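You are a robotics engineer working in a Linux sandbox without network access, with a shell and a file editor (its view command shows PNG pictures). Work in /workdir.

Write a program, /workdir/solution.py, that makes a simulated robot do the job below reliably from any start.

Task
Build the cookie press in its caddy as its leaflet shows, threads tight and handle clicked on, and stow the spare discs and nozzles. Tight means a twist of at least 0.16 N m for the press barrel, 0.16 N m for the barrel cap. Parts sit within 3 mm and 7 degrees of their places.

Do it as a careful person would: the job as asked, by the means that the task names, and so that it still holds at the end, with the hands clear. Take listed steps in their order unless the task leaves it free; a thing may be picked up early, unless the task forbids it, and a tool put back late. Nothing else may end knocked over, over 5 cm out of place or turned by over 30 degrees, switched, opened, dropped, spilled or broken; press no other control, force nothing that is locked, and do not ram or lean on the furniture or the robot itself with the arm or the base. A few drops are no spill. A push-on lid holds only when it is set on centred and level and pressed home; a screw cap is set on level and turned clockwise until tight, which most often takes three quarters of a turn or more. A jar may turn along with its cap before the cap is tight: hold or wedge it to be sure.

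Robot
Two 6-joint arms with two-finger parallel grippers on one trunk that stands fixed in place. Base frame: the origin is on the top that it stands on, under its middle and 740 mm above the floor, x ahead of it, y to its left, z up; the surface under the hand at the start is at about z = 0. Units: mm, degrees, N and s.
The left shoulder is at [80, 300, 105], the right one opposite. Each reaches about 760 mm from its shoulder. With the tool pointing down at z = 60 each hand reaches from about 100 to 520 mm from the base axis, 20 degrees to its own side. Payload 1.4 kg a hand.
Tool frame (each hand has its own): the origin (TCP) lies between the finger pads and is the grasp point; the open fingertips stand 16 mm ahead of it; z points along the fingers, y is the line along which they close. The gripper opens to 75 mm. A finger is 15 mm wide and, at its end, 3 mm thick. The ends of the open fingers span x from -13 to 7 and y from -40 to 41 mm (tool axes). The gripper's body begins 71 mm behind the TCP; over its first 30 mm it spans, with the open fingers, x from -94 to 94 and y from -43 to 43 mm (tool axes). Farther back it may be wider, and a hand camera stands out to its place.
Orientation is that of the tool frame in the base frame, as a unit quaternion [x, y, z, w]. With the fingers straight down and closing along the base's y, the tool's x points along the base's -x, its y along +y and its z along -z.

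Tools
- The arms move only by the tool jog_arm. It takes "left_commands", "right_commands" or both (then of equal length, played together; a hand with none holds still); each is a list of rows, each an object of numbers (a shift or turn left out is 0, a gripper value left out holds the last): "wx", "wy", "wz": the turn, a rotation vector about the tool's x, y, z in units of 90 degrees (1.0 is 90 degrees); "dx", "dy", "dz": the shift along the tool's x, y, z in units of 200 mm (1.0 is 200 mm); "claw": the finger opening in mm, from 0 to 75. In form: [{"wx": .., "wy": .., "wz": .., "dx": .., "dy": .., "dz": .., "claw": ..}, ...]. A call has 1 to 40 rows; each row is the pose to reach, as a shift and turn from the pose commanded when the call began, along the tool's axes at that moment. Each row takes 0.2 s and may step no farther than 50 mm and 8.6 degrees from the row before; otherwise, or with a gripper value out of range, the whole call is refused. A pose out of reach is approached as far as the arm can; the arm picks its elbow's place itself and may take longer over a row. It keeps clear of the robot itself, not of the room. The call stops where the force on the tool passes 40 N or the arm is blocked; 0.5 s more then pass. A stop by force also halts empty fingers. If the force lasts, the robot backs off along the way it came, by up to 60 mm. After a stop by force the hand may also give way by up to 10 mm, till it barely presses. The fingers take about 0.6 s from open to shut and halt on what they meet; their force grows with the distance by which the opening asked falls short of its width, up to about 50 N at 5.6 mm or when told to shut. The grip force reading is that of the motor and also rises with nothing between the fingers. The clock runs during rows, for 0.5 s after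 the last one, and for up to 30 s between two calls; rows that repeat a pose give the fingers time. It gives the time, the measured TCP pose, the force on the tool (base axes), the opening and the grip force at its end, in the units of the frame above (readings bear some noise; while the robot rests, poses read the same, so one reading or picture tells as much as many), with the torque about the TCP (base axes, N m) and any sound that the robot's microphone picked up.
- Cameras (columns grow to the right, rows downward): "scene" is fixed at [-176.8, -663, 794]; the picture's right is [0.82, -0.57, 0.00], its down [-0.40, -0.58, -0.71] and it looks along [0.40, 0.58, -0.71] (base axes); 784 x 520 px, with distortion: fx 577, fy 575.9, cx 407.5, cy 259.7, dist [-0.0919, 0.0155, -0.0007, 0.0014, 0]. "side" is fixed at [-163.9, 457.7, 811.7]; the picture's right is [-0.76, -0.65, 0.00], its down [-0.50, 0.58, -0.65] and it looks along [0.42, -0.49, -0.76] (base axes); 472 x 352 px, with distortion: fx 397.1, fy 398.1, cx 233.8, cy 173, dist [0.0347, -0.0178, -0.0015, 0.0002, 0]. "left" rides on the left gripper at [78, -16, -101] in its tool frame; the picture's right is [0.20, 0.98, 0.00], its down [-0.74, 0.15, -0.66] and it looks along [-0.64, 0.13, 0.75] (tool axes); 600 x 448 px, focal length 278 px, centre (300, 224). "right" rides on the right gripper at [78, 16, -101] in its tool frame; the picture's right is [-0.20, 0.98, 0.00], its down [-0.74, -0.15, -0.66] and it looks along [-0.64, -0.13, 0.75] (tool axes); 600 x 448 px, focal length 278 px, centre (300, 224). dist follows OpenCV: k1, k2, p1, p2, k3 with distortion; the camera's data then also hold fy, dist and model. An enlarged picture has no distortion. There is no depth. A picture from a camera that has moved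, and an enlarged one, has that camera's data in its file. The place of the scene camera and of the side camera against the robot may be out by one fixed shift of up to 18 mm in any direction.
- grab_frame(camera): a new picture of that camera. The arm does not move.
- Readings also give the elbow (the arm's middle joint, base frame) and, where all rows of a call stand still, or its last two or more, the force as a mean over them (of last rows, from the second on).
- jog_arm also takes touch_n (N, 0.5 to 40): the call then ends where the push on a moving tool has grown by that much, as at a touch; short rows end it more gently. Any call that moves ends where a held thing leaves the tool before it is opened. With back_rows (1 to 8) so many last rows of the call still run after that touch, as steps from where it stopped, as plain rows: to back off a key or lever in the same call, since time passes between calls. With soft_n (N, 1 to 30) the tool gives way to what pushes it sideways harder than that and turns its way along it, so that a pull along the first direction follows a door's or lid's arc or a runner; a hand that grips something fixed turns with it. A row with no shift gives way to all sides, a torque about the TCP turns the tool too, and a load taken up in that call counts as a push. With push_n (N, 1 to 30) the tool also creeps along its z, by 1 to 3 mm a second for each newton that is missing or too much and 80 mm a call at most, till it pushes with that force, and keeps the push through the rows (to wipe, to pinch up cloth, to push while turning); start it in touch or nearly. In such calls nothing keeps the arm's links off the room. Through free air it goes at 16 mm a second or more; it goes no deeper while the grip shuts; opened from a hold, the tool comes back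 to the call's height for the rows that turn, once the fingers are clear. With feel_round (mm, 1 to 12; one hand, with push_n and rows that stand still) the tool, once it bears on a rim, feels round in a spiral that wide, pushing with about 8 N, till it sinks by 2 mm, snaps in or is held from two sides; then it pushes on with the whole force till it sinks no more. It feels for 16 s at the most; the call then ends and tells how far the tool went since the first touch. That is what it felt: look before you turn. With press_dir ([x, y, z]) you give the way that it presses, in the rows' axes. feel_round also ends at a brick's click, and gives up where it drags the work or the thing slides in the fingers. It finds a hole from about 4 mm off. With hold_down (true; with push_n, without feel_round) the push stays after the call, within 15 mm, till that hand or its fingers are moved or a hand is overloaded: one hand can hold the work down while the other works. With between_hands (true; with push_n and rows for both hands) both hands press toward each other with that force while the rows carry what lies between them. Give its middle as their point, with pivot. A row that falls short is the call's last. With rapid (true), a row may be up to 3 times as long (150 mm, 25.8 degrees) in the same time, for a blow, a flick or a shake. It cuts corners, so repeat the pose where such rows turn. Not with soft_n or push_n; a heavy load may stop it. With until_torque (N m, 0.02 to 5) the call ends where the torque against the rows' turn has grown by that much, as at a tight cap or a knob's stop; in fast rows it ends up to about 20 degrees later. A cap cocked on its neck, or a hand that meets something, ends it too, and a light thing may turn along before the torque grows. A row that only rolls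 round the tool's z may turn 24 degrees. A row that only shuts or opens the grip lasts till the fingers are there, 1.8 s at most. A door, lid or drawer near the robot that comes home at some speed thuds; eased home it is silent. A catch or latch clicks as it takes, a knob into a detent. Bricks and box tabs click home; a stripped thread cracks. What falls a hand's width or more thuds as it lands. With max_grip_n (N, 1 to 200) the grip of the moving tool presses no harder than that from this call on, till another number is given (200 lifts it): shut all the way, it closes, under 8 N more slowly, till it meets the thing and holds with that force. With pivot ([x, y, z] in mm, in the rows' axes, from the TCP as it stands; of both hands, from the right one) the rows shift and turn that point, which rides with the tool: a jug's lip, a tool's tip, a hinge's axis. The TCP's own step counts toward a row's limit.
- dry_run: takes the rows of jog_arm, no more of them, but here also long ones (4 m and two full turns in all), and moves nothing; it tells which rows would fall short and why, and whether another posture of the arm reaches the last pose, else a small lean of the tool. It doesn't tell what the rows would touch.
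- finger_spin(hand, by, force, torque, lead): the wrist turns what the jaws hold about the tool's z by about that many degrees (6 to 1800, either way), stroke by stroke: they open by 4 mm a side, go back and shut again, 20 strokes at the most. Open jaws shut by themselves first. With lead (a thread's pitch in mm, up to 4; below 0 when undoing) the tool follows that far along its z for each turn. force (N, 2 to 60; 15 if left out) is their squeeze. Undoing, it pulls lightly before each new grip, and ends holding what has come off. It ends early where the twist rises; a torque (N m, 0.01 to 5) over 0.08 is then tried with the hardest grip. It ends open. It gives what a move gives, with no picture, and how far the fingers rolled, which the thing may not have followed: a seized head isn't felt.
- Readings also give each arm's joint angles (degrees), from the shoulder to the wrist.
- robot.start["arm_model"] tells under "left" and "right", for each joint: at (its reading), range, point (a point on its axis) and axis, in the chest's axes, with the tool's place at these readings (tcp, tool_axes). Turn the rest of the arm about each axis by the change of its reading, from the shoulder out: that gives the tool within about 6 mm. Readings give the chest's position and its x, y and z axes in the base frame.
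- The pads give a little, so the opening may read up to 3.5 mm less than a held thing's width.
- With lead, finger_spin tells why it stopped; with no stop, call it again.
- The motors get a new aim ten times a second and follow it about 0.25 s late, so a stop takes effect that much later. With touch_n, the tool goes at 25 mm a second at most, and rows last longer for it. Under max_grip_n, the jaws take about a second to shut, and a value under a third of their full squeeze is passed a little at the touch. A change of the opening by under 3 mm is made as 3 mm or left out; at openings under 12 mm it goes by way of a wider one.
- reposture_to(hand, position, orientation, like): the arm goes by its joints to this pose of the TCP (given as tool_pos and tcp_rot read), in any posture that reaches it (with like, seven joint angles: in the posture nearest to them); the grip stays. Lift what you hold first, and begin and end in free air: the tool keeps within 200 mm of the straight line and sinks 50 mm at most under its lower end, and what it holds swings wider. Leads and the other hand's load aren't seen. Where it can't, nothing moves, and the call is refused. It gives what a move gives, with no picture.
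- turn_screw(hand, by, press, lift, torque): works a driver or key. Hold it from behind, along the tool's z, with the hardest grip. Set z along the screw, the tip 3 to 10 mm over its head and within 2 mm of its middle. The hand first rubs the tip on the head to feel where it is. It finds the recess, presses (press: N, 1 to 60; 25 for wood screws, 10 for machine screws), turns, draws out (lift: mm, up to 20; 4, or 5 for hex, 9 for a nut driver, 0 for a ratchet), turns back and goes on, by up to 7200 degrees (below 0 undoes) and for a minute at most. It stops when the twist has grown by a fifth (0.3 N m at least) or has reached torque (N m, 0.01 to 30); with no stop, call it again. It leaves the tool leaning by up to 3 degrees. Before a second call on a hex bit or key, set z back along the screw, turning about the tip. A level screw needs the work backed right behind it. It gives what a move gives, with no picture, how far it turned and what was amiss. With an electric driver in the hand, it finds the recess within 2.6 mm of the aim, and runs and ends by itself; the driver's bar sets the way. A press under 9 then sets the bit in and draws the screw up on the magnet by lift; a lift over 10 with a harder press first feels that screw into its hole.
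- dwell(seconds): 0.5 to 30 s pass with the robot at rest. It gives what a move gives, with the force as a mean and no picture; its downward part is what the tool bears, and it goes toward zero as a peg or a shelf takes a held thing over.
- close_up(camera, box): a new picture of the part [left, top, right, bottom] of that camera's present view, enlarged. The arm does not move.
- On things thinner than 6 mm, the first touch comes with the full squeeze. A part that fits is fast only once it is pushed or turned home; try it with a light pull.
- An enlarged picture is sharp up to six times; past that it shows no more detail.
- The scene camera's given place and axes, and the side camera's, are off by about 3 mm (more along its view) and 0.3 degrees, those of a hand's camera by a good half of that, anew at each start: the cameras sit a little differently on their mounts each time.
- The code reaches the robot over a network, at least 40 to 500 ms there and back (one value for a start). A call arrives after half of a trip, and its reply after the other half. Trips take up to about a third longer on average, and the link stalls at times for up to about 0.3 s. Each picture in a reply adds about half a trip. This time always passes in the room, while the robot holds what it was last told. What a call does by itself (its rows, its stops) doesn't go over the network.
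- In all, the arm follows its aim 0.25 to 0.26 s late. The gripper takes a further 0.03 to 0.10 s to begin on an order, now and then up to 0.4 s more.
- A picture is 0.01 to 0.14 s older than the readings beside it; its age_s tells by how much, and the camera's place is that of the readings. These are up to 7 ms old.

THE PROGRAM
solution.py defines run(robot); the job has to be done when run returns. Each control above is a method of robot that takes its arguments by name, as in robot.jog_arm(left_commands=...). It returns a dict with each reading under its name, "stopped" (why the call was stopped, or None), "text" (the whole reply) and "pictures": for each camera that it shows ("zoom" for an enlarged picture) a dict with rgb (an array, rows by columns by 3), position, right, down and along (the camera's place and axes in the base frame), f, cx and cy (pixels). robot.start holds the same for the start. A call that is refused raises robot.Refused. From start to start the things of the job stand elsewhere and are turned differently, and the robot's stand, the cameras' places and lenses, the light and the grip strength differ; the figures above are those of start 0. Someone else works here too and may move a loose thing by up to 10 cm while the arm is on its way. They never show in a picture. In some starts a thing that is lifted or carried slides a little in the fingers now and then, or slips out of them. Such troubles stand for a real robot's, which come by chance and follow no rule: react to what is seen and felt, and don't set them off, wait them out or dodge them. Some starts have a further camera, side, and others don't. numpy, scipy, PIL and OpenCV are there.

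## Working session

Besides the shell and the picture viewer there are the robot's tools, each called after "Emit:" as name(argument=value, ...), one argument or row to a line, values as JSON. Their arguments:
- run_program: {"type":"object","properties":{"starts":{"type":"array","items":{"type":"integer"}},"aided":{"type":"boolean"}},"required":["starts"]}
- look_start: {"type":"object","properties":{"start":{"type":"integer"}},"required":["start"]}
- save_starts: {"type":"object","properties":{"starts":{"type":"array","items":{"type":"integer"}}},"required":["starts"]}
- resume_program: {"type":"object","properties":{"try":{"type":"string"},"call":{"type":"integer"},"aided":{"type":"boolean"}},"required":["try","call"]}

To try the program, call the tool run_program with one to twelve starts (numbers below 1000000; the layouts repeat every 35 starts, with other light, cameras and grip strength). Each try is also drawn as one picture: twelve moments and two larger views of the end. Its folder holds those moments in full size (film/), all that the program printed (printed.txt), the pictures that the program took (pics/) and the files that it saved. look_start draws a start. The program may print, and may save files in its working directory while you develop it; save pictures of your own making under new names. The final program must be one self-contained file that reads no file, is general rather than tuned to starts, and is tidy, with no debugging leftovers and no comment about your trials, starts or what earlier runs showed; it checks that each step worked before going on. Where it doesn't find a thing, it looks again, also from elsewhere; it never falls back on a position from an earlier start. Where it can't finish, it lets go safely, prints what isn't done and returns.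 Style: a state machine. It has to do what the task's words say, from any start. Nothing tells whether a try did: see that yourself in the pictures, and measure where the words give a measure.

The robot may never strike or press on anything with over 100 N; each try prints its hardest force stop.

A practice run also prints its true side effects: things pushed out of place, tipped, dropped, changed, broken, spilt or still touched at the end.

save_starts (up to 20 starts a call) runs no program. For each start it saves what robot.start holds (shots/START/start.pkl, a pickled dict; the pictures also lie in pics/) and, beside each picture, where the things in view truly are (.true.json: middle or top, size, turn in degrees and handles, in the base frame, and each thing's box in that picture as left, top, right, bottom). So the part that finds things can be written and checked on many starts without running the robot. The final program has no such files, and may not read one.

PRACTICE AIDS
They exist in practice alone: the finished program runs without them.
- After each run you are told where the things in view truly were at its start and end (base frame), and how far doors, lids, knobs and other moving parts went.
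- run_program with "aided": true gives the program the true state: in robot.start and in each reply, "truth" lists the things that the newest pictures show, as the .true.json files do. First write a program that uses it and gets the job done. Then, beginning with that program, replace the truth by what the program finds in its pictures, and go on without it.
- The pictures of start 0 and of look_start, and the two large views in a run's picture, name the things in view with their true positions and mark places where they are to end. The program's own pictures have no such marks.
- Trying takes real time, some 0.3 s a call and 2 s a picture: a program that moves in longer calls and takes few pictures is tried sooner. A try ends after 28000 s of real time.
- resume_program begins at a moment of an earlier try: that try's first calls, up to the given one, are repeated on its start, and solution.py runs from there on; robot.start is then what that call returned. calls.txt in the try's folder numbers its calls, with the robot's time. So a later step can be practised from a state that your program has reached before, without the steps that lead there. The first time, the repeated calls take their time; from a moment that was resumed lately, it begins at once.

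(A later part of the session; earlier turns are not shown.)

```bash
cd /workdir; cat src/h_job.py; cat dev/trace.py dev/ck.py dev/lg.sh
```

```text
# ---------------------------------------------------------------- the job

class Step:
    """A part and its seat in the caddy's frame.

    The part first meets its mate mouth mm above the place where it comes to rest, and the
    finish, if there is one, takes it another sink mm down to the seat.
    """

    def __init__(self, name, seat, mouth, leans, finish=None, sink=0.0):
        self.name, self.seat, self.mouth, self.leans, self.finish, self.sink = name, seat, mouth, leans, finish, sink
        self.stowing = name == 'nozzle' or name in SLOTS
        self.play = 1.5 if finish == 'drop' else 2.8
        self.lift = sink + mouth + 20
        self.part, self.setbacks, self.misses, self.turned = None, 0, 0, 0.0
        self.loose = self.sought = False

    def needs_witness(self):
        """Whether the hand's own camera won't do: the part is too long for it, or has missed before."""
        return self.mouth > 100 or self.misses > 0

    def awkwardness(self, world, arm, thing, tool, grip):
        """What the finish adds to the cost of holding the part at its seat like that."""
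        if self.finish == 'screw':
            low, high = swing_range(world, arm, thing, tool, (tool @ invert(grip.pose))[:3, 3], loose_opening(grip))
            return 1500 / (high - low) if high - low >= 35 else np.inf
        if self.finish == 'press':
            return 3 * max(16 + arm.solve(tool)[3] - JOINT_HIGH[3], 0)
        return 0.0


class Swing:
    """The arc on which a hand screws a part on, and how many strokes running have met the torque."""

    def __init__(self, tool, centre, low, high):
        self.tool, self.centre, self.low, self.high, self.stops = tool, centre, low, high, 0

    def angle(self, tool):
        return twist_between(self.tool, tool)[5]

    def path(self, start, end, pace, rise):
        angles = np.linspace(start, end, 2 + int(abs(end - start) / pace))[1:]
        return swung(raised(self.tool, rise), self.centre, angles)


def leaflet_steps():
    return [
        *(Step(paint, shift(*at, 34) @ turn(X, 90), 14, (90, 90)) for paint, at in SLOTS.items()),
        *(Step('nozzle', shift(*at, DECK), 14, (-30, 50)) for at in PEGS),
        Step('ring', shift(z=DECK), 9, (-30, 50)),
        Step('red', shift(z=41), 3, (-30, 40), 'drop'),
        Step('barrel', shift(z=33), 4, (-15, 30), 'screw', 5.5),
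        Step('plunger', shift(z=43), 115, (0, 60)),
        Step('cap', shift(z=146), 51, (0, 50), 'screw', 6.0),
        Step('handle', shift(z=191.3), 11, (0, 50), 'press', 1.2),
    ]


class Job:
    """The state machine: each state is a method that returns the next state, or None at the end."""

    SETBACKS_PER_STEP = 12
    MOST_STATES = 900
    TIGHT_TORQUE = 0.35

    def __init__(self, robot):
        self.robot = robot
        self.arms = [Arm(robot, 'left', 1), Arm(robot, 'right', -1)]
        names = ['caddy', 'drainer', 'cap', 'ring', 'handle', 'barrel', 'plunger', *['nozzle'] * 4, *DRAINER_PLACES]
        self.world = World(self.arms, [Thing(name) for name in names])
        self.caddy, drainer = self.world.things[:2]
        for paint, place in DRAINER_PLACES.items():
            self.world.named(paint)[0].put(place, drainer)
        self.survey, self.calibration = Survey(self.world), Calibration(self.arms, self.caddy)
        self.steps = leaflet_steps()
        self.step, self.arm = self.steps[0], self.arms[0]
        self.thing = self.plan = self.place = self.site = self.tool = self.swing = None
        self.resume = self.wake

    def run(self, state):
        for _ in range(self.MOST_STATES):
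            trace('state', self, state)
            try:
                state = state()
            except (Setback, self.robot.Refused) as trouble:
                print(f'Setback: {trouble}')
                self.step.setbacks += 1
                state = self.recover if self.step.setbacks < 1.5 * self.SETBACKS_PER_STEP else None
            if state is None:
                break
        for last_act in (self.lay_down, self.park):
            try:
                last_act()
            except (Setback, self.robot.Refused) as trouble:
                print(f'Setback: {trouble}')

    # ---- getting to know the table

    def wake(self):
        for arm in self.arms:
            arm.get_in_step()
            lifted = np.r_[arm.aim[0], max(arm.aim[1] - 32, REST[1]), arm.aim[2:]]
            arm.follow([lifted, np.r_[arm.aim[0], REST[1:]], REST])
        self.resume = self.find_caddy
        return self.find_caddy

    def find_caddy(self):
        ahead = self.survey.nearness([[290, y] for y in range(-300, 1, 50)], 300)
        self.survey.search([self.caddy], ahead, 8, UNCALIBRATED)
        self.survey.views = []
        if not self.caddy.known:
            raise Setback('the caddy is not to be seen')
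        self.calibration.forget_caddy()
        return self.calibrate

    def calibrate(self):
        """Learns each arm's errors by looking at the caddy from several postures."""
        caddy = self.caddy
        for arm in sorted(self.arms, key=lambda arm: -arm.side * caddy.middle[Y]):
            good = 0
            for _ in range(8):
                deck = carry(caddy.pose, grid(np.linspace(-140, 140, 6), [-45, 45], [DECK]))
                if good == 5 or not self.survey.lookouts[arm].face(deck):
                    break
                reach, turns = (50, range(-8, 9, 2)) if good < 2 else (15, (0,))
                view = arm.look(box_corners(caddy.shape, caddy.pose, reach))
                fit = relocate(caddy.shape, caddy.pose, view, [arm.fingers()], reach, turns, UNCALIBRATED)
                trace('calibrate', caddy, view, caddy.shape, fit)
                good += fit.match > 0.5 and self.calibration.update(arm, view, fit)
            if good < 2 and arm.side * caddy.middle[Y] > -200:
                caddy.put(None)
                raise Setback('the caddy is not where it was seen')
        self.resume = self.take_stock
        return self.take_stock

    def take_stock(self):
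        things = self.world.things
        around = np.exp(-((Survey.PLACES[:, Y] - self.caddy.middle[Y]) / 560) ** 4)
        self.survey.search([thing for thing in things if thing.local is None], around, 14)
        self.survey.chart([thing.middle for thing in things if thing.known], 5)
        self.resume = self.choose
        return self.choose

    def seek(self):
        """Looks for what is missing, first where it was last seen."""
        missing = [thing for thing in self.world.things if thing.local is None]
        last = [thing.last_seen for thing in missing if thing.last_seen is not None]
        needed = [self.caddy] + [thing.root for thing in self.world.named(self.step.name)]
        if last:
            self.survey.search(missing, self.survey.nearness(last, 130), 4)
        if not all(thing.known for thing in needed):
            self.survey.search(missing, self.survey.nearness([thing.middle for thing in self.world.things
                                                              if thing.known] + last, 300), 8)
        if not all(thing.known for thing in needed):
            self.step.setbacks += 2
        for thing in missing:
            if thing.local is None and thing.last_place:
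                thing.put(*thing.last_place)
        self.survey.chart()
        return self.choose

    # ---- taking a part

    def choose(self):
        """Picks the next step of the leaflet and plans the next move of its part."""
        if self.arm.load:
            return self.replan if self.caddy.known or self.step.setbacks >= self.SETBACKS_PER_STEP else self.seek
        left = [step for step in self.steps if not step.part
                and not (step.stowing and step.setbacks >= self.SETBACKS_PER_STEP)]
        if not left or left[0].setbacks >= self.SETBACKS_PER_STEP:
            return None
        if left[0] is not self.step:
            for arm in self.arms:
                arm.troubles = []
        self.step = step = left[0]
        placed = [other.part for other in self.steps]
        things = [thing for thing in self.world.named(step.name) if thing not in placed and thing.known]
        if not things or not self.caddy.known:
            return self.seek
        goal = self.caddy.pose @ step.seat
        for self.thing in sorted(things, key=lambda thing: length(thing.pose[:3, 3] - goal[:3, 3])):
            if self.thing.local is step.seat and not step.loose:
                return self.check
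            self.plan = plan_transfer(self.world, self.thing, step, goal)
            if self.plan:
                self.arm = self.plan.arm
                return self.approach
        self.survey.chart([self.thing.middle, goal[:3, 3]], 3)
        raise Setback(f'there is no way to take the {step.name} part to its place')

    def refit(self, base, arm, view, without=()):
        """Where a tray and its load are in the arm's view, or in a wider one; else the tray is given up for lost."""
        shape = self.world.whole(base, without)
        scene = self.world.scene([base]) + [(thing.shape, thing.pose) for thing in without]
        for wider in (False, True):
            view = arm.look(box_corners(shape, base.pose, 10)) if wider else view
            fit = relocate(shape, base.pose, view, scene, 14, (-3, 0, 3), (4, 4, 2, 0.6, 0.6, 1.5))
            trace('refit', base, view, shape, fit)
            if base.shown_by(fit, base.pose):
                base.put(levelled(fit.pose, base.pose))
                return fit.pose
        base.lose()
        raise Setback(f'the {base.name} is not where it was')

    def approach(self):
        """Hovers over the part and sees where exactly it is."""
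        arm, thing, grip, source = self.arm, self.thing, self.plan.grip, self.plan.source
        self.world.travel(arm, arm.solve(raised(source.place @ grip.pose, source.rise)), wide_opening(grip))
        view = arm.look(box_corners(thing.shape, source.place, 40 if thing.base else 22), 4)
        guess = source.place
        if thing.base:
            guess = invert(thing.base.pose) @ guess
            guess = self.refit(thing.base, arm, view) @ guess
            fit = align(thing.shape, guess, [view], self.world.scene([thing]), guess, (1, 1, 0.7, 1, 1, 1))
        else:
            fit = relocate(thing.shape, guess, view, self.world.scene([thing]), 20, (-6, 0, 6))
        trace('approach', thing, view, thing.shape, fit)
        if not thing.shown_by(fit, guess):
            thing.lose()
            raise Setback(f'the {thing.name} part is not where it was')
        self.place = thing.unspun(fit.pose, source.place)
        if not thing.base:
            thing.put(levelled(self.place @ invert(source.place) @ thing.pose, thing.pose))
        moved = twist_between(source.place, self.place)
        if max(length(moved[:3]), length(moved[3:])) > 9:
            self.step.setbacks += 0.5
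            return self.choose
        return self.grasp

    def holding(self):
        width = self.plan.grip.width
        return max(width - 5, 0.8) < self.arm.opening < width + 2.5

    def grasp(self):
        arm, thing, grip, rise = self.arm, self.thing, self.plan.grip, self.plan.source.rise
        self.tool = self.place @ grip.pose
        arm.settle(raised(self.tool, 0.8 * rise), within=1.5)
        arm.settle(raised(self.tool, 14))
        arm.settle(self.tool, 7)
        if length(twist_between(self.tool, arm.tool())[:3]) > 3.5:
            raise Setback(f'the fingers did not get round the {thing.name} part')
        arm.set_jaws(0, 6)
        trace('grasp', self)
        if not self.holding():
            arm.set_jaws(wide_opening(grip))
            if self.step.setbacks > 1:
                thing.lose()
            raise Setback(f'the {thing.name} part was not gripped')
        if self.step.loose and thing.local is self.step.seat:
            self.site = self.place
            return self.fasten
        planned = invert(grip.pose)
        thing.put(nudge(planned, twist_between(planned, invert(arm.tool()) @ self.place) * [1, 0, 1, 0, 1, 0]), arm)
        arm.load = thing
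        arm.glide(raised(self.tool, rise), 15)
        return self.bring

    # ---- bringing it to its place

    def replan(self):
        """Plans anew for the grip that the hand now has."""
        thing, step = self.thing, self.step
        if step.setbacks >= self.SETBACKS_PER_STEP:
            return self.abandon
        held = self.plan.grip._replace(pose=invert(thing.local))
        plan = plan_transfer(self.world, thing, step, self.caddy.pose @ step.seat, held)
        if plan is None:
            return self.abandon
        self.plan = plan
        return self.bring

    def abandon(self):
        """Chooses any free place on the table for the part in the hand."""
        thing = self.thing
        held = self.plan.grip._replace(pose=invert(thing.local))
        for pose in stops_for(self.world, thing, thing.pose):
            for stance in stances(self.world, self.arm, thing, pose, {0: held}, loose_opening, 40).values():
                self.plan = self.plan._replace(grip=held, target=stance, final=False)
                return self.bring
        raise Setback(f'there is no place to put the {thing.name} part down')

    def see_grip(self, views, leeway):
        """Measures how the part sits between the fingers, and searches more widely if it seems to have slid."""
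        thing, tool, scene = self.thing, self.arm.tool(), self.world.scene([self.thing])
        fit = align(thing.shape, thing.pose, views, scene, thing.pose, leeway, tool[:3, :3])
        trace('in hand', thing, views[-1], thing.shape, fit, scene=scene)
        if fit.match < 0.62:
            pads = tool @ shift(z=PAD)
            starts = [slide(thing.shape, pads @ turn(Y, angle) @ invert(pads) @ thing.pose, views[0], scene, 14)[0]
                      for angle in range(-30, 31, 5)]
            start = max(starts, key=lambda found: found[0])[1]
            prior = shift(*-tool[:3, Y] * ((start - thing.pose)[:3, 3] @ tool[:3, Y])) @ start
            slid = align(thing.shape, start, views, scene, prior, np.maximum(leeway, (8, 0, 8, 0, 8, 0)), tool[:3, :3])
            trace('slid', thing, views[0], thing.shape, slid, scene=scene)
            fit = slid if slid.match > fit.match + 0.12 else fit
        if fit.match > 0.35:
            thing.put(invert(tool) @ thing.unspun(fit.pose, thing.pose), self.arm)

    def bring(self):
        """Carries the part over its place and looks at both."""
        arm, thing, plan, step = self.arm, self.thing, self.plan, self.step
        self.world.travel(arm, arm.solve(raised(plan.target.place @ plan.grip.pose, plan.target.rise)))
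        if not self.holding():
            raise Setback(f'the {thing.name} part has left the hand')
        corners = box_corners(thing.shape, thing.pose, 12)
        if plan.final:
            self.site, self.place = self.caddy.pose, invert(self.caddy.pose) @ plan.target.place
            if step.needs_witness():
                return self.witness
< truncated lines 310-366 >
...f.site = self.refit(self.caddy, arm, arm.look(self.around_seat()))
        aside = 1.3 * np.sqrt(max(step.misses - 1, 0)) * turn(Z, 137.5 * step.misses)[:3, X]
        self.tool = shift(*aside) @ self.site @ self.place @ invert(thing.local)
        arm.settle(raised(self.tool, mouth + 3), 5)
        for aim in [*np.arange(mouth - 10, step.sink, -13), step.sink - 5]:
            limit = max(aim + 6, step.sink + 4)
            arm.glide(raised(self.tool, aim), 5 if aim > mouth - 12 else 8)
            trace('down', self, aim)
            if self.height() > limit or step.finish == 'drop':
                arm.stir(raised(self.tool, max(aim - 3, self.height() - 10)))
                trace('down', self, 'stirred')
            if self.height() > limit:
                step.misses += 1
                arm.glide(raised(self.tool, self.plan.target.rise), 10)
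                raise Setback(f'the {thing.name} part did not go in')
        return self.fasten if step.sink else self.release

    def fasten(self):
        """From here on the part counts as sitting on its mate, and is not lifted any more."""
        self.arm.load, self.step.loose = None, True
        self.thing.put(self.step.seat, self.caddy)
        return self.press if self.step.finish == 'press' else self.start_screwing

    def start_screwing(self):
        arm = self.arm
        self.swing = Swing(self.tool, self.site[:3, 3], *swing_range(self.world, arm, self.thing, self.tool, self.site[:3, 3],
                                                                     loose_opening(self.plan.grip)))
        arm.send([arm.solve(raised(self.tool, self.thread_left() - 7))] * 2)
        return self.stroke

    def thread_left(self):
        """About how far the part still has to sink."""
        return self.step.sink * max(1 - self.step.turned / 750, 0)

    def stroke(self):
        """Turns the part clockwise, as far as the wrist goes or until the torque is met."""
        arm, step, swing = self.arm, self.step, self.swing
        start = swing.angle(arm.tool())
        path = swing.path(start, swing.low, 2 if swing.stops else 4, self.thread_left() - 7)
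        ran = arm.send(arm.within_limits(arm.solve(path)), until_torque=self.TIGHT_TORQUE)
        turned = start - swing.angle(arm.tool())
        trace('stroke', self, start, start - turned, step.turned)
        if not ran and 'torque' not in str(arm.reading['stopped']):
            raise Setback(f'the {step.name} could not be turned')
        swing.stops = 0 if ran else 1 if turned > 12 else swing.stops + 1
        step.turned += turned
        if step.turned > 2000:
            step.setbacks = self.SETBACKS_PER_STEP
            raise Setback(f'the {step.name} does not get tight')
        return self.swing_back

    def swing_back(self):
        """Lets go and swings back for a new grip. The thread is tight once a fresh stroke met the torque at once."""
        arm, swing, tight = self.arm, self.swing, self.swing.stops > 1
        if not arm.in_step:
            arm.get_in_step()
        start = swing.angle(arm.tool())
        arm.goal = arm.aim
        arm.glide(swing.path(start, start, 1, self.thread_left())[-1])
        arm.set_jaws(loose_opening(self.plan.grip))
        path = arm.solve(swing.path(start, 0 if tight else swing.high, 6, self.thread_left()))
        if not arm.send(arm.within_limits([*path, path[-1]])):
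            raise Setback(f'the hand met something as it swung round the {self.step.name}')
        arm.goal = arm.aim
        if tight:
            self.step.loose = False
            arm.glide(raised(self.tool, self.plan.target.rise), 15)
            return self.check
        arm.set_jaws(0, 6)
        if not self.holding():
            raise Setback(f'the {self.step.name} was not gripped again')
        return self.stroke

    def press(self):
        """Pushes the handle down, harder and harder, until it clicks."""
        arm, step = self.arm, self.step
        touching = arm.solve(raised(self.tool, self.height() - 1))
        for force in range(6, 34, 3):
            if 'snap' in arm.sounds or not arm.send([arm.within_limits(touching + arm.lead_for([0, 0, -force]))] * 4):
                break
            trace('down', self, force)
        step.loose = 'snap' not in arm.sounds
        if not arm.in_step:
            arm.get_in_step()
        arm.follow([touching])
        self.let_go(step.seat, self.caddy)
        if step.loose:
            raise Setback('the handle did not click')
        return self.check

    def release(self):
        self.let_go(self.step.seat, self.caddy)
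        return self.check

    def check(self):
        """Looks whether the part sits where it should, from elsewhere too while there is doubt."""
        arm, thing, step, astray = self.arm, self.thing, self.step, None
        lookout = self.survey.lookouts[arm]
        for look in range(3):
            corners = box_corners(thing.shape, thing.pose, 5)
            points = np.vstack([self.around_seat(), corners])
            if (look or lookout.sharpness(points, arm.angles[None]).mean() < 0.3) and not lookout.face(points, [thing.pose[:3, Z]]):
                break
            view = arm.look(points)
            site = self.refit(self.caddy, arm, view, [thing])
            view.move(self.caddy.pose @ invert(site))
            seat = thing.pose
            fit = align(thing.shape, seat, [view], self.world.scene([thing]), seat, (2, 2, 3, 3, 3, 3))
            trace('check', thing, view, thing.shape, fit, seat=seat)
            if thing.shown_by(fit, seat):
                off = length(np.cross((fit.pose - seat)[:3, 3], unit(seat[:3, 3] - view.eye)))
                if off < step.play and angle_between(fit.pose[:3, Z], seat[:3, Z]) < 2 * step.play:
                    step.part = thing
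                    return self.choose
                astray = invert(self.caddy.pose) @ fit.pose
        if astray is not None:
            thing.put(astray, self.caddy)
        elif step.sought:
            print(f'The {thing.name} part went in by feel and lies nowhere else, but is hard to see.')
            step.part = thing
            return self.choose
        else:
            thing.lose()
            step.sought = True
        raise Setback(f'the {thing.name} part is not in its place')

    # ---- trouble and the end

    def recover(self):
        """Notes whether the hand still holds its part, and gets it clear."""
        for arm in self.arms:
            if not arm.in_step:
                arm.get_in_step()
        arm = self.arm
        arm.troubles = arm.troubles[-3:] + [arm.angles]
        if arm.load and not self.holding():
            arm.load.lose()
            arm.load = None
        if self.plan and not arm.load and 0.8 < arm.opening < loose_opening(self.plan.grip) - 3:
            arm.set_jaws(loose_opening(self.plan.grip))
        tool = arm.tool()
        for rise in (50, 30, 15):
            if tool[Z, 3] < 200 and joint_room(arm.solve(raised(tool, rise))) > 1:
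                arm.goal = arm.aim
                arm.glide(raised(tool, rise))
                break
        return self.resume

    def lay_down(self):
        """Lowers a part that is still in the hand until it touches, and lets go of it."""
        arm, thing = self.arm, self.arm.load
        if thing:
            arm.get_in_step()
            tool, drop = arm.tool(), carry(thing.pose, thing.kind.skin)[:, Z].min()
            path = arm.solve(raised(tool, -np.arange(0, max(drop, 0) + 5, 5)))
            arm.send(path[joint_room(path) > 0], touch_n=6)
            arm.get_in_step()
            arm.set_jaws(loose_opening(self.plan.grip))
            thing.put(thing.pose)
            arm.load = None
            arm.glide(tool)

    def park(self):
        for arm in self.arms:
            self.world.travel(arm, REST)

    def report(self):
        undone = [step.name for step in self.steps if not step.part]
        print('Not done: ' + ', '.join(undone) if undone else 'The press is built and the spare parts are stowed.')


def run(robot):
    job = Job(robot)
    job.run(job.wake)
    job.report()

import time
from PIL import Image
np.set_printoptions(suppress=True,linewidth=200,precision=1)
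NAMES={'cookie press caddy':'caddy','six-sided foot ring':'ring','plunger':'plunger','icing nozzle':'nozzle','press barrel':'barrel','barrel cap':'cap','plunger handle':'handle','disc drainer':'drainer',**{c+' pattern disc':c for c in('red',*SLOTS)}}
class T: n=0; log=None; robot=None; job=None; C=None; t0=time.time(); saved=0
def say(*a):
    print(T.robot.n,*a,file=T.log,flush=True)
def shot(tag,v,sh,pose,scene):
    im=(255*(np.clip(v.rgb,0,255)/255)**0.7).astype(np.uint8)
    P,n,e=outline(sh,pose,v,scene)
    if len(P):
        uv,n=v.trace(pose,P,n)
        for p,ok in zip(uv,nearest_edges(v,uv,n,e,0.8)[1]>0.5): cv2.circle(im,tuple((p*8).round().astype(int)),8,(0,255,0) if ok else (255,0,255),-1,cv2.LINE_AA,3)
    cv2.putText(im,f'{T.n} {tag}',(5,18),0,0.6,(0,0,255),2); Image.fromarray(im).save(f'd{T.n:03d}.jpg',quality=85); T.n+=1
def versus(thing,pose):
    tr=getattr(T.robot,'truth',None) or []; job=T.job
    for t in tr:
        if NAMES.get(t['name'])=='caddy': T.C=shift(*t['centre'][:2])@turn(Z,t['yaw'])
    if T.C is None or not job.caddy.known: return ''
    D=job.caddy.pose@invert(T.C); m=carry(pose,[thing.shape.middle])[0]
    c=[(m-carry(D,[t['centre']])[0],t) for t in tr if NAMES.get(t['name'])==thing.name]
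    if not c: return 'no truth'
    d,t=min(c,key=lambda x:length(x[0])); return f"err {d} tilt {t['tilt']} incaddy {carry(invert(T.C),[t['centre']])[0]}"
def dump(kind,thing,v,fit,k):
    job=T.job; pic=dict(T.robot.zoom); pic['rgb']=cv2.imencode('.png',pic['rgb'])[1]
    arm=min(job.arms,key=lambda a:length((a.tool()@a.lens)[:3,3]-v.eye))
    pickle.dump(dict(kind=kind,name=thing.name,pic=pic,cam=v.pose,fit=tuple(fit),tool=arm.tool(),opening=arm.opening,truth=T.robot.truth,C=T.C,seat=k.get('seat'),
      things=[(t.name,t.pose if t.known else None,t is thing,t.base.name if t.base else None) for t in job.world.things]),open(f'd{T.n:03d}.pkl','wb'))
def trace(kind,*a,**k):
    if kind=='state':
        job,state=a; T.job=job; say('==',state.__name__,job.step.name,f"t={(T.robot.last or T.robot.start).get('time_s')} real={time.time()-T.t0:.0f}")
        if state.__name__=='approach': p=job.plan; say('   plan',job.thing.name,p.arm.name,'lean',p.grip.lean,'final' if p.final else f'stop {p.target.place[:3,3]}',round(p.cost),'from',p.source.place[:3,3])
        if state.__name__ in('choose','take_stock') and T.robot.n>T.saved and KEEP: T.saved=T.robot.n; slim(job); save_state(job,T.robot,state.__name__+'_'+job.step.name)
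    elif kind=='grasp':
        job=a[0]; say('   grasp',job.arm.opening,twist_between(job.tool,job.arm.tool()))
    elif kind=='down':
        job=a[0]; say('   down',a[1],twist_between(job.tool,job.arm.tool()),np.array(job.arm.reading[job.arm.name+'_ft_force']),job.arm.reading.get('heard') or '')
    elif kind=='stroke':
        job=a[0]; say('   stroke',np.round(a[1:]),'z',round(job.height(),1),'Tz',round(job.arm.reading[job.arm.name+'_torque'][2],2),(job.arm.reading['stopped'] or '')[-30:],job.arm.reading.get('heard') or '')
    else:
        thing,v,sh,fit=a; job=T.job; scene=k.get('scene') or job.world.scene([thing])
        extra=f"score {k['score']:.2f} at {fit.pose[:3,3]}" if 'score' in k else f"off {twist_between(k['seat'],fit.pose)}" if 'seat' in k else f"moved {twist_between(thing.pose,fit.pose)[:3 if kind=='approach' else 6]}"
        say(f'   [{T.n}]',kind,thing.name,f'm={fit.match:.2f}',extra,versus(thing,fit.pose) if thing.name not in('caddy','drainer') else ''); dump(kind,thing,v,fit,k); shot(kind+' '+thing.name,v,sh,fit.pose,scene)
_print=print
def print(*a,**k):
    if 'file' not in k and T.log:
        say('!!',*a)
        if str(a[0]).startswith('CHECK'): return
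        r=T.robot.last or {}
        if r.get('stopped'): say('!! stopped:',r['stopped'],r.get('heard'))
        for key in r:
            if 'out of reach' in key: say('!! short:',str(r[key])[:160])
    _print(*a,**k)
def slim(job):
    for L in job.survey.lookouts.values():
        for k in('rgb','tones','hues','lattice_rays'): L.view.__dict__.pop(k,None)
    F=job.world.furniture; F.field=np.minimum(F.field,150)
KEEP=True; RESUME=None; UNTIL=None
def run(robot):
    T.robot=robot=Counting(robot); T.log=open('log.txt','w'); say('clock',time.strftime('%H:%M:%S'))
    if RESUME:
        job=load_state(RESUME,robot); T.saved=robot.n; state=getattr(job,RESUME.split('ck_')[1].split('_',1)[1].rstrip('*').rsplit('_',1)[0])
    else: job=Job(robot); state=job.wake
    if UNTIL: UNTIL(job)
    try: job.run(state); job.report()
    except Exception:
        import traceback; say(traceback.format_exc()); raise
    import resource; say('clock',time.strftime('%H:%M:%S'),'rss',resource.getrusage(resource.RUSAGE_SELF).ru_maxrss//1000)
import pickle, io, glob
class Counting:
    def __init__(s,robot,n=0): s._r=robot; s.n=n; s.start=robot.start; s.Refused=robot.Refused; s.last=None
    def __getattr__(s,k):
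        f=getattr(s._r,k)
        def g(**kw):
            s.n+=1; s.last=f(**kw)
            if 'zoom' in (s.last.get('pictures') or {}): s.zoom=s.last['pictures']['zoom']; s.truth=s.last.get('truth')
            return s.last
        return g
def _ids():
    d={id(k):('kind',n) for n,k in KINDS.items()}; d.update({id(k.shape):('shape',n) for n,k in KINDS.items()}); return d
def save_state(obj,robot,tag):
    ids=_ids()
    class Pk(pickle.Pickler):
        def persistent_id(s,o):
            if isinstance(o,Counting): return ('robot',0)
            if isinstance(o,type) and globals().get(o.__name__) is o and o.__module__==Arm.__module__: return ('cls',o.__name__)
            if isinstance(o,np.ndarray) and o.dtype==np.float32 and o.ndim==2 and o.shape[1]==3 and len(o)>100000: return ('places',0)
            return ids.get(id(o))
    import gzip
    with gzip.open(f'ck_{robot.n}_{tag}.pkl','wb',compresslevel=1) as f: Pk(f).dump(obj)
    print('CHECKPOINT',tag,'call',robot.n)
def load_state(path,robot):
    class Un(pickle.Unpickler):
        def persistent_load(s,p):
            if p[0]=='places': return Furniture().places
            return robot if p[0]=='robot' else globals()[p[1]] if p[0]=='cls' else KINDS[p[1]] if p[0]=='kind' else KINDS[p[1]].shape
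    import gzip
    path=glob.glob(path)[0]
    if robot is not None: robot.n=int(path.split('ck_')[1].split('_')[0])
    return Un(gzip.open(path,'rb')).load()
#!/bin/bash
# lg.sh run from to [width] : compact log
grep -v -E 'spot|calibrate|CHECKP|== (choose|release|grasp|check|insert|bring|approach|recover|stroke|swing_back|start_screwing|fasten)|refit caddy m=0.[5-9]' /workdir/runs/$1/log.txt | awk -v f=${2:-0} -v t=${3:-99999} '$1>=f && $1<=t' | sed 's/  */ /g; s/\[ /[/g; s/ t=[^ ]* real=[0-9]*//; s/-0\.\([] ]\)/0\1/g; s/\.\([] ]\)/\1/g; s/Setback: //' | uniq | cut -c1-${4:-140}
```

```bash
cd /workdir; sed -n 295,372p src/h_job.py; cat dev/ld.py dev/dm.py dev/rs.py dev/nostow.py; cat dev/lay.txt | head -40
```

```text
            fit = slid if slid.match > fit.match + 0.12 else fit
        if fit.match > 0.35:
            thing.put(invert(tool) @ thing.unspun(fit.pose, thing.pose), self.arm)

    def bring(self):
        """Carries the part over its place and looks at both."""
        arm, thing, plan, step = self.arm, self.thing, self.plan, self.step
        self.world.travel(arm, arm.solve(raised(plan.target.place @ plan.grip.pose, plan.target.rise)))
        if not self.holding():
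            raise Setback(f'the {thing.name} part has left the hand')
        corners = box_corners(thing.shape, thing.pose, 12)
        if plan.final:
            self.site, self.place = self.caddy.pose, invert(self.caddy.pose) @ plan.target.place
            if step.needs_witness():
                return self.witness
            view = arm.look(np.vstack([corners, self.around_seat()]))
            self.site = self.refit(self.caddy, arm, view)
        else:
            view = arm.look(corners)
        self.see_grip([view], (2.5, 0.7, 2.5, 0.7, 2.5, 0.7))
        return self.replan if self.has_slid() else self.insert if plan.final else self.set_down

    def witness(self):
        """The other hand looks from two sides at how the part hangs over its mate."""
        helper = next(arm for arm in self.arms if arm is not self.arm)
        mouth = raised(self.site @ self.step.seat, self.step.sink + self.step.mouth)[:3, 3]
        points, views = mouth + grid([-40, 40], [-40, 40], [-35, 55]), []
        for _ in range(2):
            if self.survey.lookouts[helper].face(points, [self.site[:3, Z]] + [view.eye - mouth for view in views]):
                views.append(helper.look(points))
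                views[-1].move(self.site @ invert(self.refit(self.caddy, helper, views[-1])))
                self.caddy.put(self.site)
        self.world.travel(helper, REST)
        if views:
            self.see_grip(views, (4, 4, 3, 1.5, 2.5, 1.5))
        return self.replan if self.has_slid() else self.insert

    def has_slid(self):
        slid = twist_between(self.plan.grip.pose, invert(self.thing.local))
        return max(length(slid[:3]), length(slid[3:])) > 7

    def around_seat(self):
        """Points round the part's seat, down to the deck, for a camera to take in."""
        seat = self.step.seat[:3, 3]
        return carry(self.caddy.pose, grid(seat[X] + np.array([-55, 55]), seat[Y] + np.array([-55, 55]),
                                           [DECK, min(seat[Z] + self.step.mouth, 158)]))

    def set_down(self):
        arm, thing = self.arm, self.thing
        self.tool = self.plan.target.place @ invert(thing.local)
        arm.settle(raised(self.tool, 12), within=1.5)
        arm.glide(raised(self.tool, -4), 5)
        self.let_go(self.plan.target.place, None)
        return self.choose

    def height(self):
        return self.arm.tool()[Z, 3] - self.tool[Z, 3]

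    def let_go(self, local, base):
        arm = self.arm
        arm.glide(raised(self.tool, max(self.height(), 0) - 1.5))
        arm.set_jaws(loose_opening(self.plan.grip))
        arm.load = None
        self.thing.put(local, base)
        arm.glide(raised(self.tool, self.plan.target.rise), 15)

    def insert(self):
        arm, thing, step = self.arm, self.thing, self.step
        mouth, step.turned, step.sought, arm.sounds = step.sink + step.mouth, 0.0, False, ''
        arm.settle(raised(self.site @ self.place @ invert(thing.local), mouth + 8), within=1.5)
        if not step.needs_witness():
            self.site = self.refit(self.caddy, arm, arm.look(self.around_seat()))
        aside = 1.3 * np.sqrt(max(step.misses - 1, 0)) * turn(Z, 137.5 * step.misses)[:3, X]
        self.tool = shift(*aside) @ self.site @ self.place @ invert(thing.local)
        arm.settle(raised(self.tool, mouth + 3), 5)
        for aim in [*np.arange(mouth - 10, step.sink, -13), step.sink - 5]:
            limit = max(aim + 6, step.sink + 4)
            arm.glide(raised(self.tool, aim), 5 if aim > mouth - 12 else 8)
import sys,glob,os
os.environ['OMP_NUM_THREADS']='1'
import numpy as np
src=''.join(open(f).read() for f in sorted(glob.glob('/workdir/src/*.py')))+open('/workdir/dev/ck.py').read()
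exec(src,globals())
def trace(*a,**k): pass
np.set_printoptions(suppress=True,linewidth=200,precision=1)
class R0:
    n=0
def ck(run,n): return load_state(f'/workdir/runs/{run}/ck_{n}_*',R0())
import sys,glob,numpy as np
from PIL import Image
from mont import mont
d=glob.glob(f'/workdir/runs/{sys.argv[1]}*')[0]; ims=[np.array(Image.open(f'{d}/d{int(i):03d}.jpg')) for i in sys.argv[2:]]
mont(ims,3 if len(ims)>4 else 2,scale=0.85 if len(ims)>4 else 1)

import glob as _g
RESUME=open('/workdir/dev/resume.txt').read().strip()
_ls=load_state
def load_state(path,robot):
    job=_ls(path,robot)
    for s,n in zip(job.steps,leaflet_steps()):
        for k,v in vars(n).items():
            if k not in vars(s) or k in('mouth','leans','lift','play'): setattr(s,k,v)
    for t in job.world.things: t.__dict__.setdefault('last_place',None)
    for a in job.arms: a.__dict__.setdefault('troubles',[]); a.sounds=''
    return job

def UNTIL(job):
    for s in job.steps:
        if s.stowing: s.setbacks=99
0 True cap(427,-373) blue(387,121) caddy(308,-163 y-109 t0) drilled rail(350,390) green(448,77) N(125,173) N(151,86) N(172,332) N(482,266) plunger(250,-516) hdl(438,-264) barrel(211,-401 y-179 t93) purple(430,134) red(348,79 y-73 t0) ring(147,-150) yellow(405,63)
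1 True cap(143,-381) blue(379,85) caddy(283,-197 y-89 t0) green(413,18) N(111,-139) N(183,-290) N(220,58) N(385,193) plunger(332,-618) hdl(207,-591) barrel(417,-209 y6 t93) purple(424,77) red(325,65 y-100 t0) ring(348,-412) square post(370,370) yellow(369,25)
2 True cap(402,-420) blue(362,211) caddy(210,-105 y-41 t0) disc drainer(367,183 y-69 t0) green(425,171) N(191,118) N(232,311) N(341,61) N(509,249) plunger(409,-21) hdl(401,-312) barrel(421,-167 y108 t93) purple(404,227) red(325,166 y-69 t0) ring(166,-368) yellow(383,155)
3 True cap(117,-100) blue(364,259) caddy(291,-5 y-90 t0) disc drainer(361,230 y-87 t0) green(413,201) N(114,94) N(187,64) N(366,325) N(408,380) plunger(442,-271) hdl(199,-346) barrel(404,42 y-92 t93) purple(409,261) red(316,228 y-87 t0) ring(239,-229) yellow(368,199)
4 True cap(173,-106) blue(399,287) caddy(294,6 y-87 t0) disc drainer(395,259 y-90 t0) green(445,227) N(200,396) N(346,360) N(380,-35) N(401,116) plunger(412,-255) hdl(172,-227) barrel(446,-160 y179 t93) purple(444,287) red(350,259 y-90 t0) ring(140,41) yellow(400,227)
5 True cap(255,-236) blue(424,303) caddy(250,1 y-129 t0) disc drainer(415,276 y-97 t0) green(461,238) N(162,231) N(304,195) N(436,167) N(480,6) plunger(419,-120) hdl(484,-288) barrel(226,-371 y-93 t93) purple(468,298) red(371,281 y-97 t0) ring(350,-292) yellow(417,244)
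6 True cap(529,-371) blue(387,220) caddy(337,-72 y17 t0) disc drainer(383,192 y-88 t0) green(434,162) N(114,-1) N(291,95) N(411,52) N(615,175) plunger(431,-233) hdl(192,-415) barrel(179,-232 y121 t93) purple(432,222) red(338,190 y-88 t0) ring(267,-498) yellow(389,160)
7 True cap(187,-371) blue(270,240) caddy(267,-21 y31 t0) disc drainer(268,212 y-86 t0) drilled rail(300,440) green(320,184) N(-14,204) N(392,193) N(412,315) plunger(173,-188) hdl(343,-272) barrel(447,-436 y2 t93) purple(315,244) red(223,208 y-86 t0) ring(293,-375) yellow(275,181)
8 True cap(375,-530) blue(334,-29) caddy(280,-318 y169 t0) green(378,-90) N(56,-100) N(158,126) N(195,-91) N(210,32) plunger(282,-639) hdl(294,-476) barrel(101,-514 y120 t93) purple(379,-30) red(283,-57 y-91 t0) ring(562,-645) square post(370,270) yellow(333,-89)
9 True cap(177,-190) blue(336,163) caddy(290,-122 y-91 t0) drilled rail(350,390) green(380,101) N(93,86) N(184,197) N(192,112) N(441,68) plunger(438,-168) hdl(362,-526) barrel(426,-68 y177 t93) purple(381,161) red(286,136 y-92 t0) ring(172,4) yellow(335,103)
10 True cap(318,-46) blue(334,237) caddy(154,-16 y-91 t0) disc drainer(326,209 y-96 t0) green(372,172) N(11,73) N(185,318) N(254,343) N(401,-21) plunger(148,-213) hdl(323,-244) barrel(198,-347 y-42 t93) purple(378,232) red(281,214 y-96 t0) ring(375,-161) yellow(327,177)
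11 True cap(159,-306) blue(336,110) caddy(311,-266 y-84 t0) green(352,37) N(112,14) N(156,-192) N(287,-49) N(447,-7) plunger(385,-593) hdl(269,-618) barrel(468,-324 y64 t93) purple(377,91) red(279,105 y-115 t0) ring(103,-479) square post(370,370) yellow(311,56)
12 True cap(106,-167) blue(330,319) caddy(313,37 y-88 t0) disc drainer(327,290 y-85 t0) green(380,263) N(193,98) N(455,329) N(456,257) N(516,452) plunger(501,-315) hdl(387,-334) barrel(354,-203 y143 t93) purple(375,323) red(283,286 y-85 t0) ring(105,23) yellow(335,259)
13 True cap(186,-322) blue(388,288) caddy(267,2 y-88 t0) disc drainer(381,260 y-94 t0) green(429,225) N(121,53) N(136,-33) N(381,24) N(384,155) plunger(80,-56) hdl(234,-234) barrel(359,-203 y-176 t93) purple(433,285) red(336,263 y-94 t0) ring(375,-401) yellow(384,228)
14 True cap(192,-77) blue(403,278) caddy(300,-20 y-90 t0) disc drainer(405,249 y-77 t0) green(461,229) N(106,426) N(149,39) N(287,310) N(448,31) plunger(307,-342) hdl(308,-228) barrel(444,-220 y-126 t93) purple(447,288) red(361,239 y-77 t0) ring(420,-349) yellow(417,219)
15 True cap(411,-247) blue(387,197) caddy(300,-120 y-90 t0) drilled rail(350,390) green(445,150) N(95,97) N(214,-118) N(260,236) N(367,318) plunger(139,-432) hdl(125,-113) barrel(427,-45 y-99 t93) purple(431,208) red(345,158 y-77 t0) ring(238,-418) yellow(401,139)
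16 True cap(116,-25) blue(379,232) caddy(339,-49 y-101 t0) disc drainer(375,203 y-88 t0) green(427,173) N(185,229) N(257,247) N(268,348) N(595,183) plunger(203,-428) hdl(347,-347) barrel(214,-54 y71 t93) purple(424,233) red(331,201 y-88 t0) ring(442,-411) yellow(382,172)
17 True cap(114,-170) blue(407,275) caddy(256,36 y177 t0) disc drainer(400,247 y-94 t0) green(447,212) N(144,256) N(175,180) N(439,365) N(557,283) plunger(383,-311) hdl(259,-315) barrel(384,-170 y145 t93) purple(452,272) red(355,250 y-94 t0) ring(248,-146) yellow(402,215)
18 True cap(237,-161) blue(406,354) caddy(242,36 y166 t0) disc drainer(398,326 y-95 t0) green(446,290) N(155,191) N(222,296) N(413,164) N(548,312) plunger(308,218) hdl(323,-226) barrel(514,-289 y-133 t93) purple(450,350) red(354,330 y-95 t0) ring(223,-282) yellow(401,294)
19 True cap(380,-143) blue(376,511) caddy(333,199 y-87 t0) green(422,452) N(73,521) N(157,305) N(169,214) N(257,585) plunger(220,-69) hdl(515,-59) barrel(163,91 y163 t93) purple(421,512) red(327,482 y-89 t0) screw knob(230,770) ring(240,-226) yellow(377,451)
20 True cap(66,-468) blue(403,74) caddy(344,-201 y-87 t0) green(437,7) N(191,-205) N(210,181) N(237,-42) N(441,173) plunger(269,-458) hdl(234,-353) barrel(388,-489 y48 t93) purple(448,66) red(349,55 y-100 t0) ring(464,-262) square post(370,370) yellow(393,15)
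21 True cap(430,-222) blue(386,441) caddy(343,63 y1 t0) disc drainer(379,413 y-93 t0) green(427,379) N(259,244) N(259,415) N(390,153) N(468,260) plunger(235,-62) hdl(394,-53) barrel(134,-119 y125 t93) purple(431,439) red(334,416 y-93 t0) ring(376,227) yellow(382,381)
22 True cap(181,-301) blue(371,225) caddy(233,-56 y-88 t0) disc drainer(359,199 y-105 t0) green(400,156) N(42,113) N(120,-16) N(230,235) N(418,26) plunger(377,-289) hdl(347,-429) barrel(365,-121 y131 t93) purple(415,214) red(316,210 y-105 t0) ring(100,-158) yellow(356,167)
23 True cap(371,-534) blue(382,88) caddy(291,-208 y-88 t0) green(448,52) N(207,-172) N(228,224) N(392,194) N(398,-198) plunger(310,-442) hdl(110,-464) barrel(436,-350 y-7 t93) purple(423,106) red(348,42 y-66 t0) ring(156,-294) square post(370,370) yellow(407,33)
24 True cap(221,-704) blue(320,-99) caddy(309,-403 y-90 t0) green(337,-172) N(146,-84) N(423,3) N(424,-458) N(587,-98) plunger(443,-668) hdl(362,-690) barrel(32,-642 y118 t93) purple(361,-117) red(263,-105 y-114 t0) ring(187,-552) square post(370,170) yellow(296,-154)
25 True cap(295,-138) blue(370,341) caddy(228,85 y13 t0) disc drainer(368,313 y-84 t0) green(420,286) N(194,275) N(225,228) N(226,481) N(558,261) plunger(364,-407) hdl(282,-330) barrel(459,-281 y139 t93) purple(415,346) red(323,308 y-84 t0) ring(177,-229) yellow(376,282)
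26 True cap(217,86) blue(399,176) caddy(327,-127 y-5 t0) disc drainer(389,149 y-101 t0) green(432,108) N(123,32) N(271,375) N(282,310) N(324,19) plunger(290,-236) hdl(235,-21) barrel(346,-371 y-82 t93) purple(443,167) red(344,157 y-101 t0) ring(196,-295) yellow(387,117)
27 True cap(426,-492) blue(269,-222) caddy(304,-513 y-85 t0) green(292,-293) N(163,-471) N(386,-202) N(426,-182) N(441,-298) plunger(503,-798) hdl(410,-611) barrel(93,-585 y115 t93) purple(312,-236) red(213,-232 y-109 t0) ring(109,-835) slate base(330,300) yellow(250,-278)
28 True cap(239,-337) blue(380,167) caddy(309,-103 y-94 t0) drilled rail(350,390) green(422,104) N(181,-56) N(191,139) N(257,169) N(400,272) plunger(136,-353) hdl(476,-381) barrel(350,-359 y131 t93) purple(425,164) red(329,141 y-94 t0) ring(444,-101) yellow(377,107)
29 True cap(393,-206) blue(370,61) caddy(187,-131 y-97 t0) green(423,8) N(134,195) N(314,-174) N(369,164) N(483,-174) plunger(200,-520) hdl(154,-393) barrel(360,-329 y24 t93) purple(414,68) red(324,26 y-82 t0) ring(474,-290) square post(370,370) yellow(378,2)
30 True cap(413,30) blue(375,254) caddy(295,-60 y-91 t0) disc drainer(369,226 y-93 t0) green(417,191) N(142,180) N(184,-86) N(256,291) N(310,362) plunger(116,-124) hdl(404,-383) barrel(366,-269 y176 t93) purple(420,251) red(324,228 y-93 t0) ring(187,-242) yellow(372,194)
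31 True cap(387,103) blue(314,306) caddy(243,-19 y-98 t0) disc drainer(300,281 y-109 t0) green(337,234) N(53,151) N(128,-98) N(245,412) N(348,399) plunger(323,-439) hdl(242,-266) barrel(375,-293 y-15 t93) purple(357,291) red(258,296 y-109 t0) ring(386,-128) yellow(294,249)
32 True cap(182,-431) blue(393,234) caddy(278,-164 y-95 t0) disc drainer(388,206 y-90 t0) green(438,175) N(136,154) N(232,338) N(313,393) N(543,263) plunger(514,-374) hdl(91,-41) barrel(506,-275 y-169 t93) purple(438,235) red(343,206 y-90 t0) ring(327,80) yellow(393,174)
33 True cap(425,-163) blue(312,219) caddy(300,-120 y-90 t0) drilled rail(350,390) green(351,155) N(115,-97) N(217,-32) N(304,92) N(411,-65) plunger(449,-434) hdl(273,-446) barrel(187,-252 y-62 t93) purple(357,215) red(259,195 y-95 t0) ring(427,-311) yellow(306,159)
34 True cap(123,-30) blue(352,221) caddy(311,-60 y-97 t0) disc drainer(338,196 y-108 t0) green(375,150) N(115,84) N(192,153) N(209,6) N(479,301) plunger(122,-393) hdl(332,-266) barrel(389,-424 y-1 t93) purple(394,207) red(295,210 y-108 t0) ring(436,-191) yellow(333,164)
```

```bash
cd /workdir; for s in 0 2 6 7 8 19 24 27; do echo "--- $s"; grep '!!' runs/029_start$s/log.txt | grep -v CHECKP | cut -c1-150 | awk '{k=$0; sub(/^[0-9]+ /,"",k); if(k==p){n++}else{if(n)print "   x"n+1; print; n=0}; p=k}' | head -30; tail -1 runs/029_start$s/log.txt; done; du -sh runs; df -h /workdir | tail -1
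```

```text
--- 0
151 !! Setback: the left arm cannot reach there
180 !! Setback: the yellow part did not go in
297 !! Setback: the left arm was stopped
297 !! short: row 1 (row 1: the arm would meet the robot's body; short by 6.0 mm and 0.0 degrees)
595 !! The press is built and the spare parts are stowed.
595 clock 01:05:45 rss 426
--- 2
328 !! Setback: the red part did not go in
   x5
389 !! Setback: there is no place to put the red part down
   x13
396 !! Not done: red, barrel, plunger, cap, handle
396 clock 00:56:53 rss 380
--- 6
161 !! Setback: the right arm cannot reach there
285 !! Setback: the nozzle part is not where it was
292 !! Setback: there is no way to take the nozzle part to its place
   x11
573 !! Not done: nozzle
573 clock 01:05:10 rss 461
--- 7
121 !! Setback: the blue part did not go in
255 !! Setback: the left arm was stopped
255 !! short: row 1 (row 1: the arm would meet the robot's body; short by 10.0 mm and 0.0 degrees)
260 !! Setback: the left arm was stopped
260 !! short: row 1 (row 1: the arm would meet the robot's body; short by 9.0 mm and 0.0 degrees)
267 !! Setback: the left arm was stopped
267 !! short: row 1 (row 1: the arm would meet the robot's body; short by 10.0 mm and 0.0 degrees)
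301 !! Setback: there is no way to take the nozzle part to its place
303 !! Setback: the nozzle part is not where it was
320 !! Setback: the left arm was stopped
320 !! short: row 1 (row 1: the arm would meet the robot's body; short by 10.0 mm and 0.0 degrees)
325 !! Setback: the left arm was stopped
325 !! short: row 1 (row 1: the arm would meet the robot's body; short by 10.0 mm and 1.0 degrees)
330 !! Setback: the left arm was stopped
330 !! short: row 1 (row 1: the arm would meet the robot's body; short by 5.0 mm and 0.0 degrees)
335 !! Setback: the left arm was stopped
335 !! short: row 1 (row 1: the arm would meet the robot's body; short by 4.0 mm and 0.0 degrees)
340 !! Setback: the left arm was stopped
340 !! short: row 1 (row 1: the arm would meet the robot's body; short by 8.0 mm and 0.0 degrees)
345 !! Setback: the left arm was stopped
345 !! short: row 1 (row 1: the arm would meet the robot's body; short by 9.0 mm and 0.0 degrees)
350 !! Setback: the left arm was stopped
350 !! short: row 1 (row 1: the arm would meet the robot's body; short by 10.0 mm and 0.0 degrees)
355 !! Setback: the left arm was stopped
355 !! short: row 1 (row 1: the arm would meet the robot's body; short by 8.0 mm and 0.0 degrees)
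361 !! Setback: the left arm was stopped
361 !! short: row 1 (row 1: the arm would meet the robot's body; short by 7.0 mm and 0.0 degrees)
366 !! Setback: the left arm was stopped
366 !! short: row 1 (row 1: the arm would meet the robot's body; short by 9.0 mm and 0.0 degrees)
420 !! Setback: the red part did not go in
445 clock 00:58:13 rss 369
--- 8
394 !! Not done: ring, red, barrel, plunger, cap, handle
394 clock 00:53:49 rss 395
--- 19
241 !! Setback: there is no way to take the nozzle part to its place
292 !! Setback: the ring part did not go in
331 !! Setback: the red part did not go in
   x2
347 !! Setback: there is no place to put the red part down
   x16
355 !! Not done: red, barrel, plunger, cap, handle
355 clock 00:55:56 rss 357
--- 24
374 !! Setback: the barrel part did not go in
379 !! Setback: the caddy is not where it was
   x4
531 !! Not done: barrel, plunger, cap, handle
531 clock 01:24:43 rss 443
--- 27
88 !! Setback: the green part did not go in
176 !! Setback: the nozzle part is not where it was
296 !! Setback: the right arm cannot reach there
545 !! The press is built and the spare parts are stowed.
545 clock 01:03:35 rss 355
4.0G	runs
/dev/vda        252G  5.6G   76G   7% /
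```

```bash
cd /workdir; tail -25 runs/029_start7/log.txt | cut -c1-200; dev/lg.sh 029_start7 245 270 170; echo; dev/lg.sh 029_start0 290 305 170
```

```text
438 == replan red t=817.5 real=1329
438 == abandon red t=817.5 real=1329
438 !! Setback: there is no place to put the red part down
438 == recover red t=817.5 real=1330
438 == choose red t=817.5 real=1330
438 == replan red t=817.5 real=1330
438 == abandon red t=817.5 real=1330
438 !! Setback: there is no place to put the red part down
438 == recover red t=817.5 real=1330
438 == choose red t=817.5 real=1330
438 == replan red t=817.5 real=1330
438 == abandon red t=817.5 real=1330
438 !! Setback: there is no place to put the red part down
438 == recover red t=817.5 real=1331
438 == choose red t=817.5 real=1331
438 == replan red t=817.5 real=1331
438 == abandon red t=817.5 real=1331
438 !! Setback: there is no place to put the red part down
438 == recover red t=817.5 real=1331
438 == choose red t=817.5 real=1331
438 == replan red t=817.5 real=1331
438 == abandon red t=817.5 real=1331
438 !! Setback: there is no place to put the red part down
445 !! Not done: nozzle, red, barrel, plunger, cap, handle
445 clock 00:58:13 rss 369
246 down 4.0 [-0.8 -0.7 10.1 0 0.1 -0.3] [-1 1.2 -0.3] 
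247 down stirred [-0.4 -0.7 0.5 0.1 0.4 -0.1] [-0.9 0.2 0.5] 
248 down -5.0 [-0.4 -0.8 -0.8 0.1 0.4 -0.1] [-0.1 0 2.1] 
252 [75] check nozzle m=0.72 off [0.4 -0.5 -0.6 0.4 0.1 0 ] err [0.4 0.5 -0.6] tilt 0 incaddy [65.5 -23 34 ]
252 plan nozzle left lean 0 final 21 from [-10.5 202.2 0 ]
254 [76] approach nozzle m=0.78 moved [4.5 2.5 0.4] err [2.3 0.6 0.4] tilt 0 incaddy [-125 337.6 20 ]
255 !! the left arm was stopped
255 !! short: row 1 (row 1: the arm would meet the robot's body; short by 10.0 mm and 0.0 degrees)
257 plan nozzle left lean -15 final 45 from [-6.1 204.7 0 ]
259 [77] approach nozzle m=0.82 moved [-0.1 0.9 0.1] err [2.2 1.4 0.1] tilt 0 incaddy [-125 337.6 20 ]
260 !! the left arm was stopped
260 !! short: row 1 (row 1: the arm would meet the robot's body; short by 9.0 mm and 0.0 degrees)
262 plan nozzle left lean -30 final 49 from [-6.2 205.6 0 ]
264 [78] approach nozzle m=0.85 moved [-1.8 -1.7 0.3] err [0.6 -0.1 0.3] tilt 0 incaddy [-125 337.6 20 ]
267 !! the left arm was stopped
267 !! short: row 1 (row 1: the arm would meet the robot's body; short by 10.0 mm and 0.0 degrees)
269 plan nozzle left lean -15 final 53 from [-8 203.8 0 ]

293 [87] check nozzle m=0.80 off [0 0 0.1 0.2 0 0 ] err [0.5 0.4 0.1] tilt 0 incaddy [114.6 23.6 34 ]
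293 plan nozzle left lean 0 stop [165 39.8 0 ] 79 from [153.8 334.1 0 ]
295 [88] approach nozzle m=0.80 moved [-2.9 0.1 0.7] err [-2.5 2.6 0.7] tilt 0 incaddy [-423.8 -289.7 20 ]
297 !! the left arm was stopped
297 !! short: row 1 (row 1: the arm would meet the robot's body; short by 6.0 mm and 0.0 degrees)
299 plan nozzle left lean -30 stop [165 4.8 0 ] 109 from [150.9 334.2 0 ]
302 [89] approach nozzle m=0.75 moved [-2.2 0.7 1.1] err [-4.7 3.4 1.1] tilt 0 incaddy [-423.8 -289.7 20 ]
```

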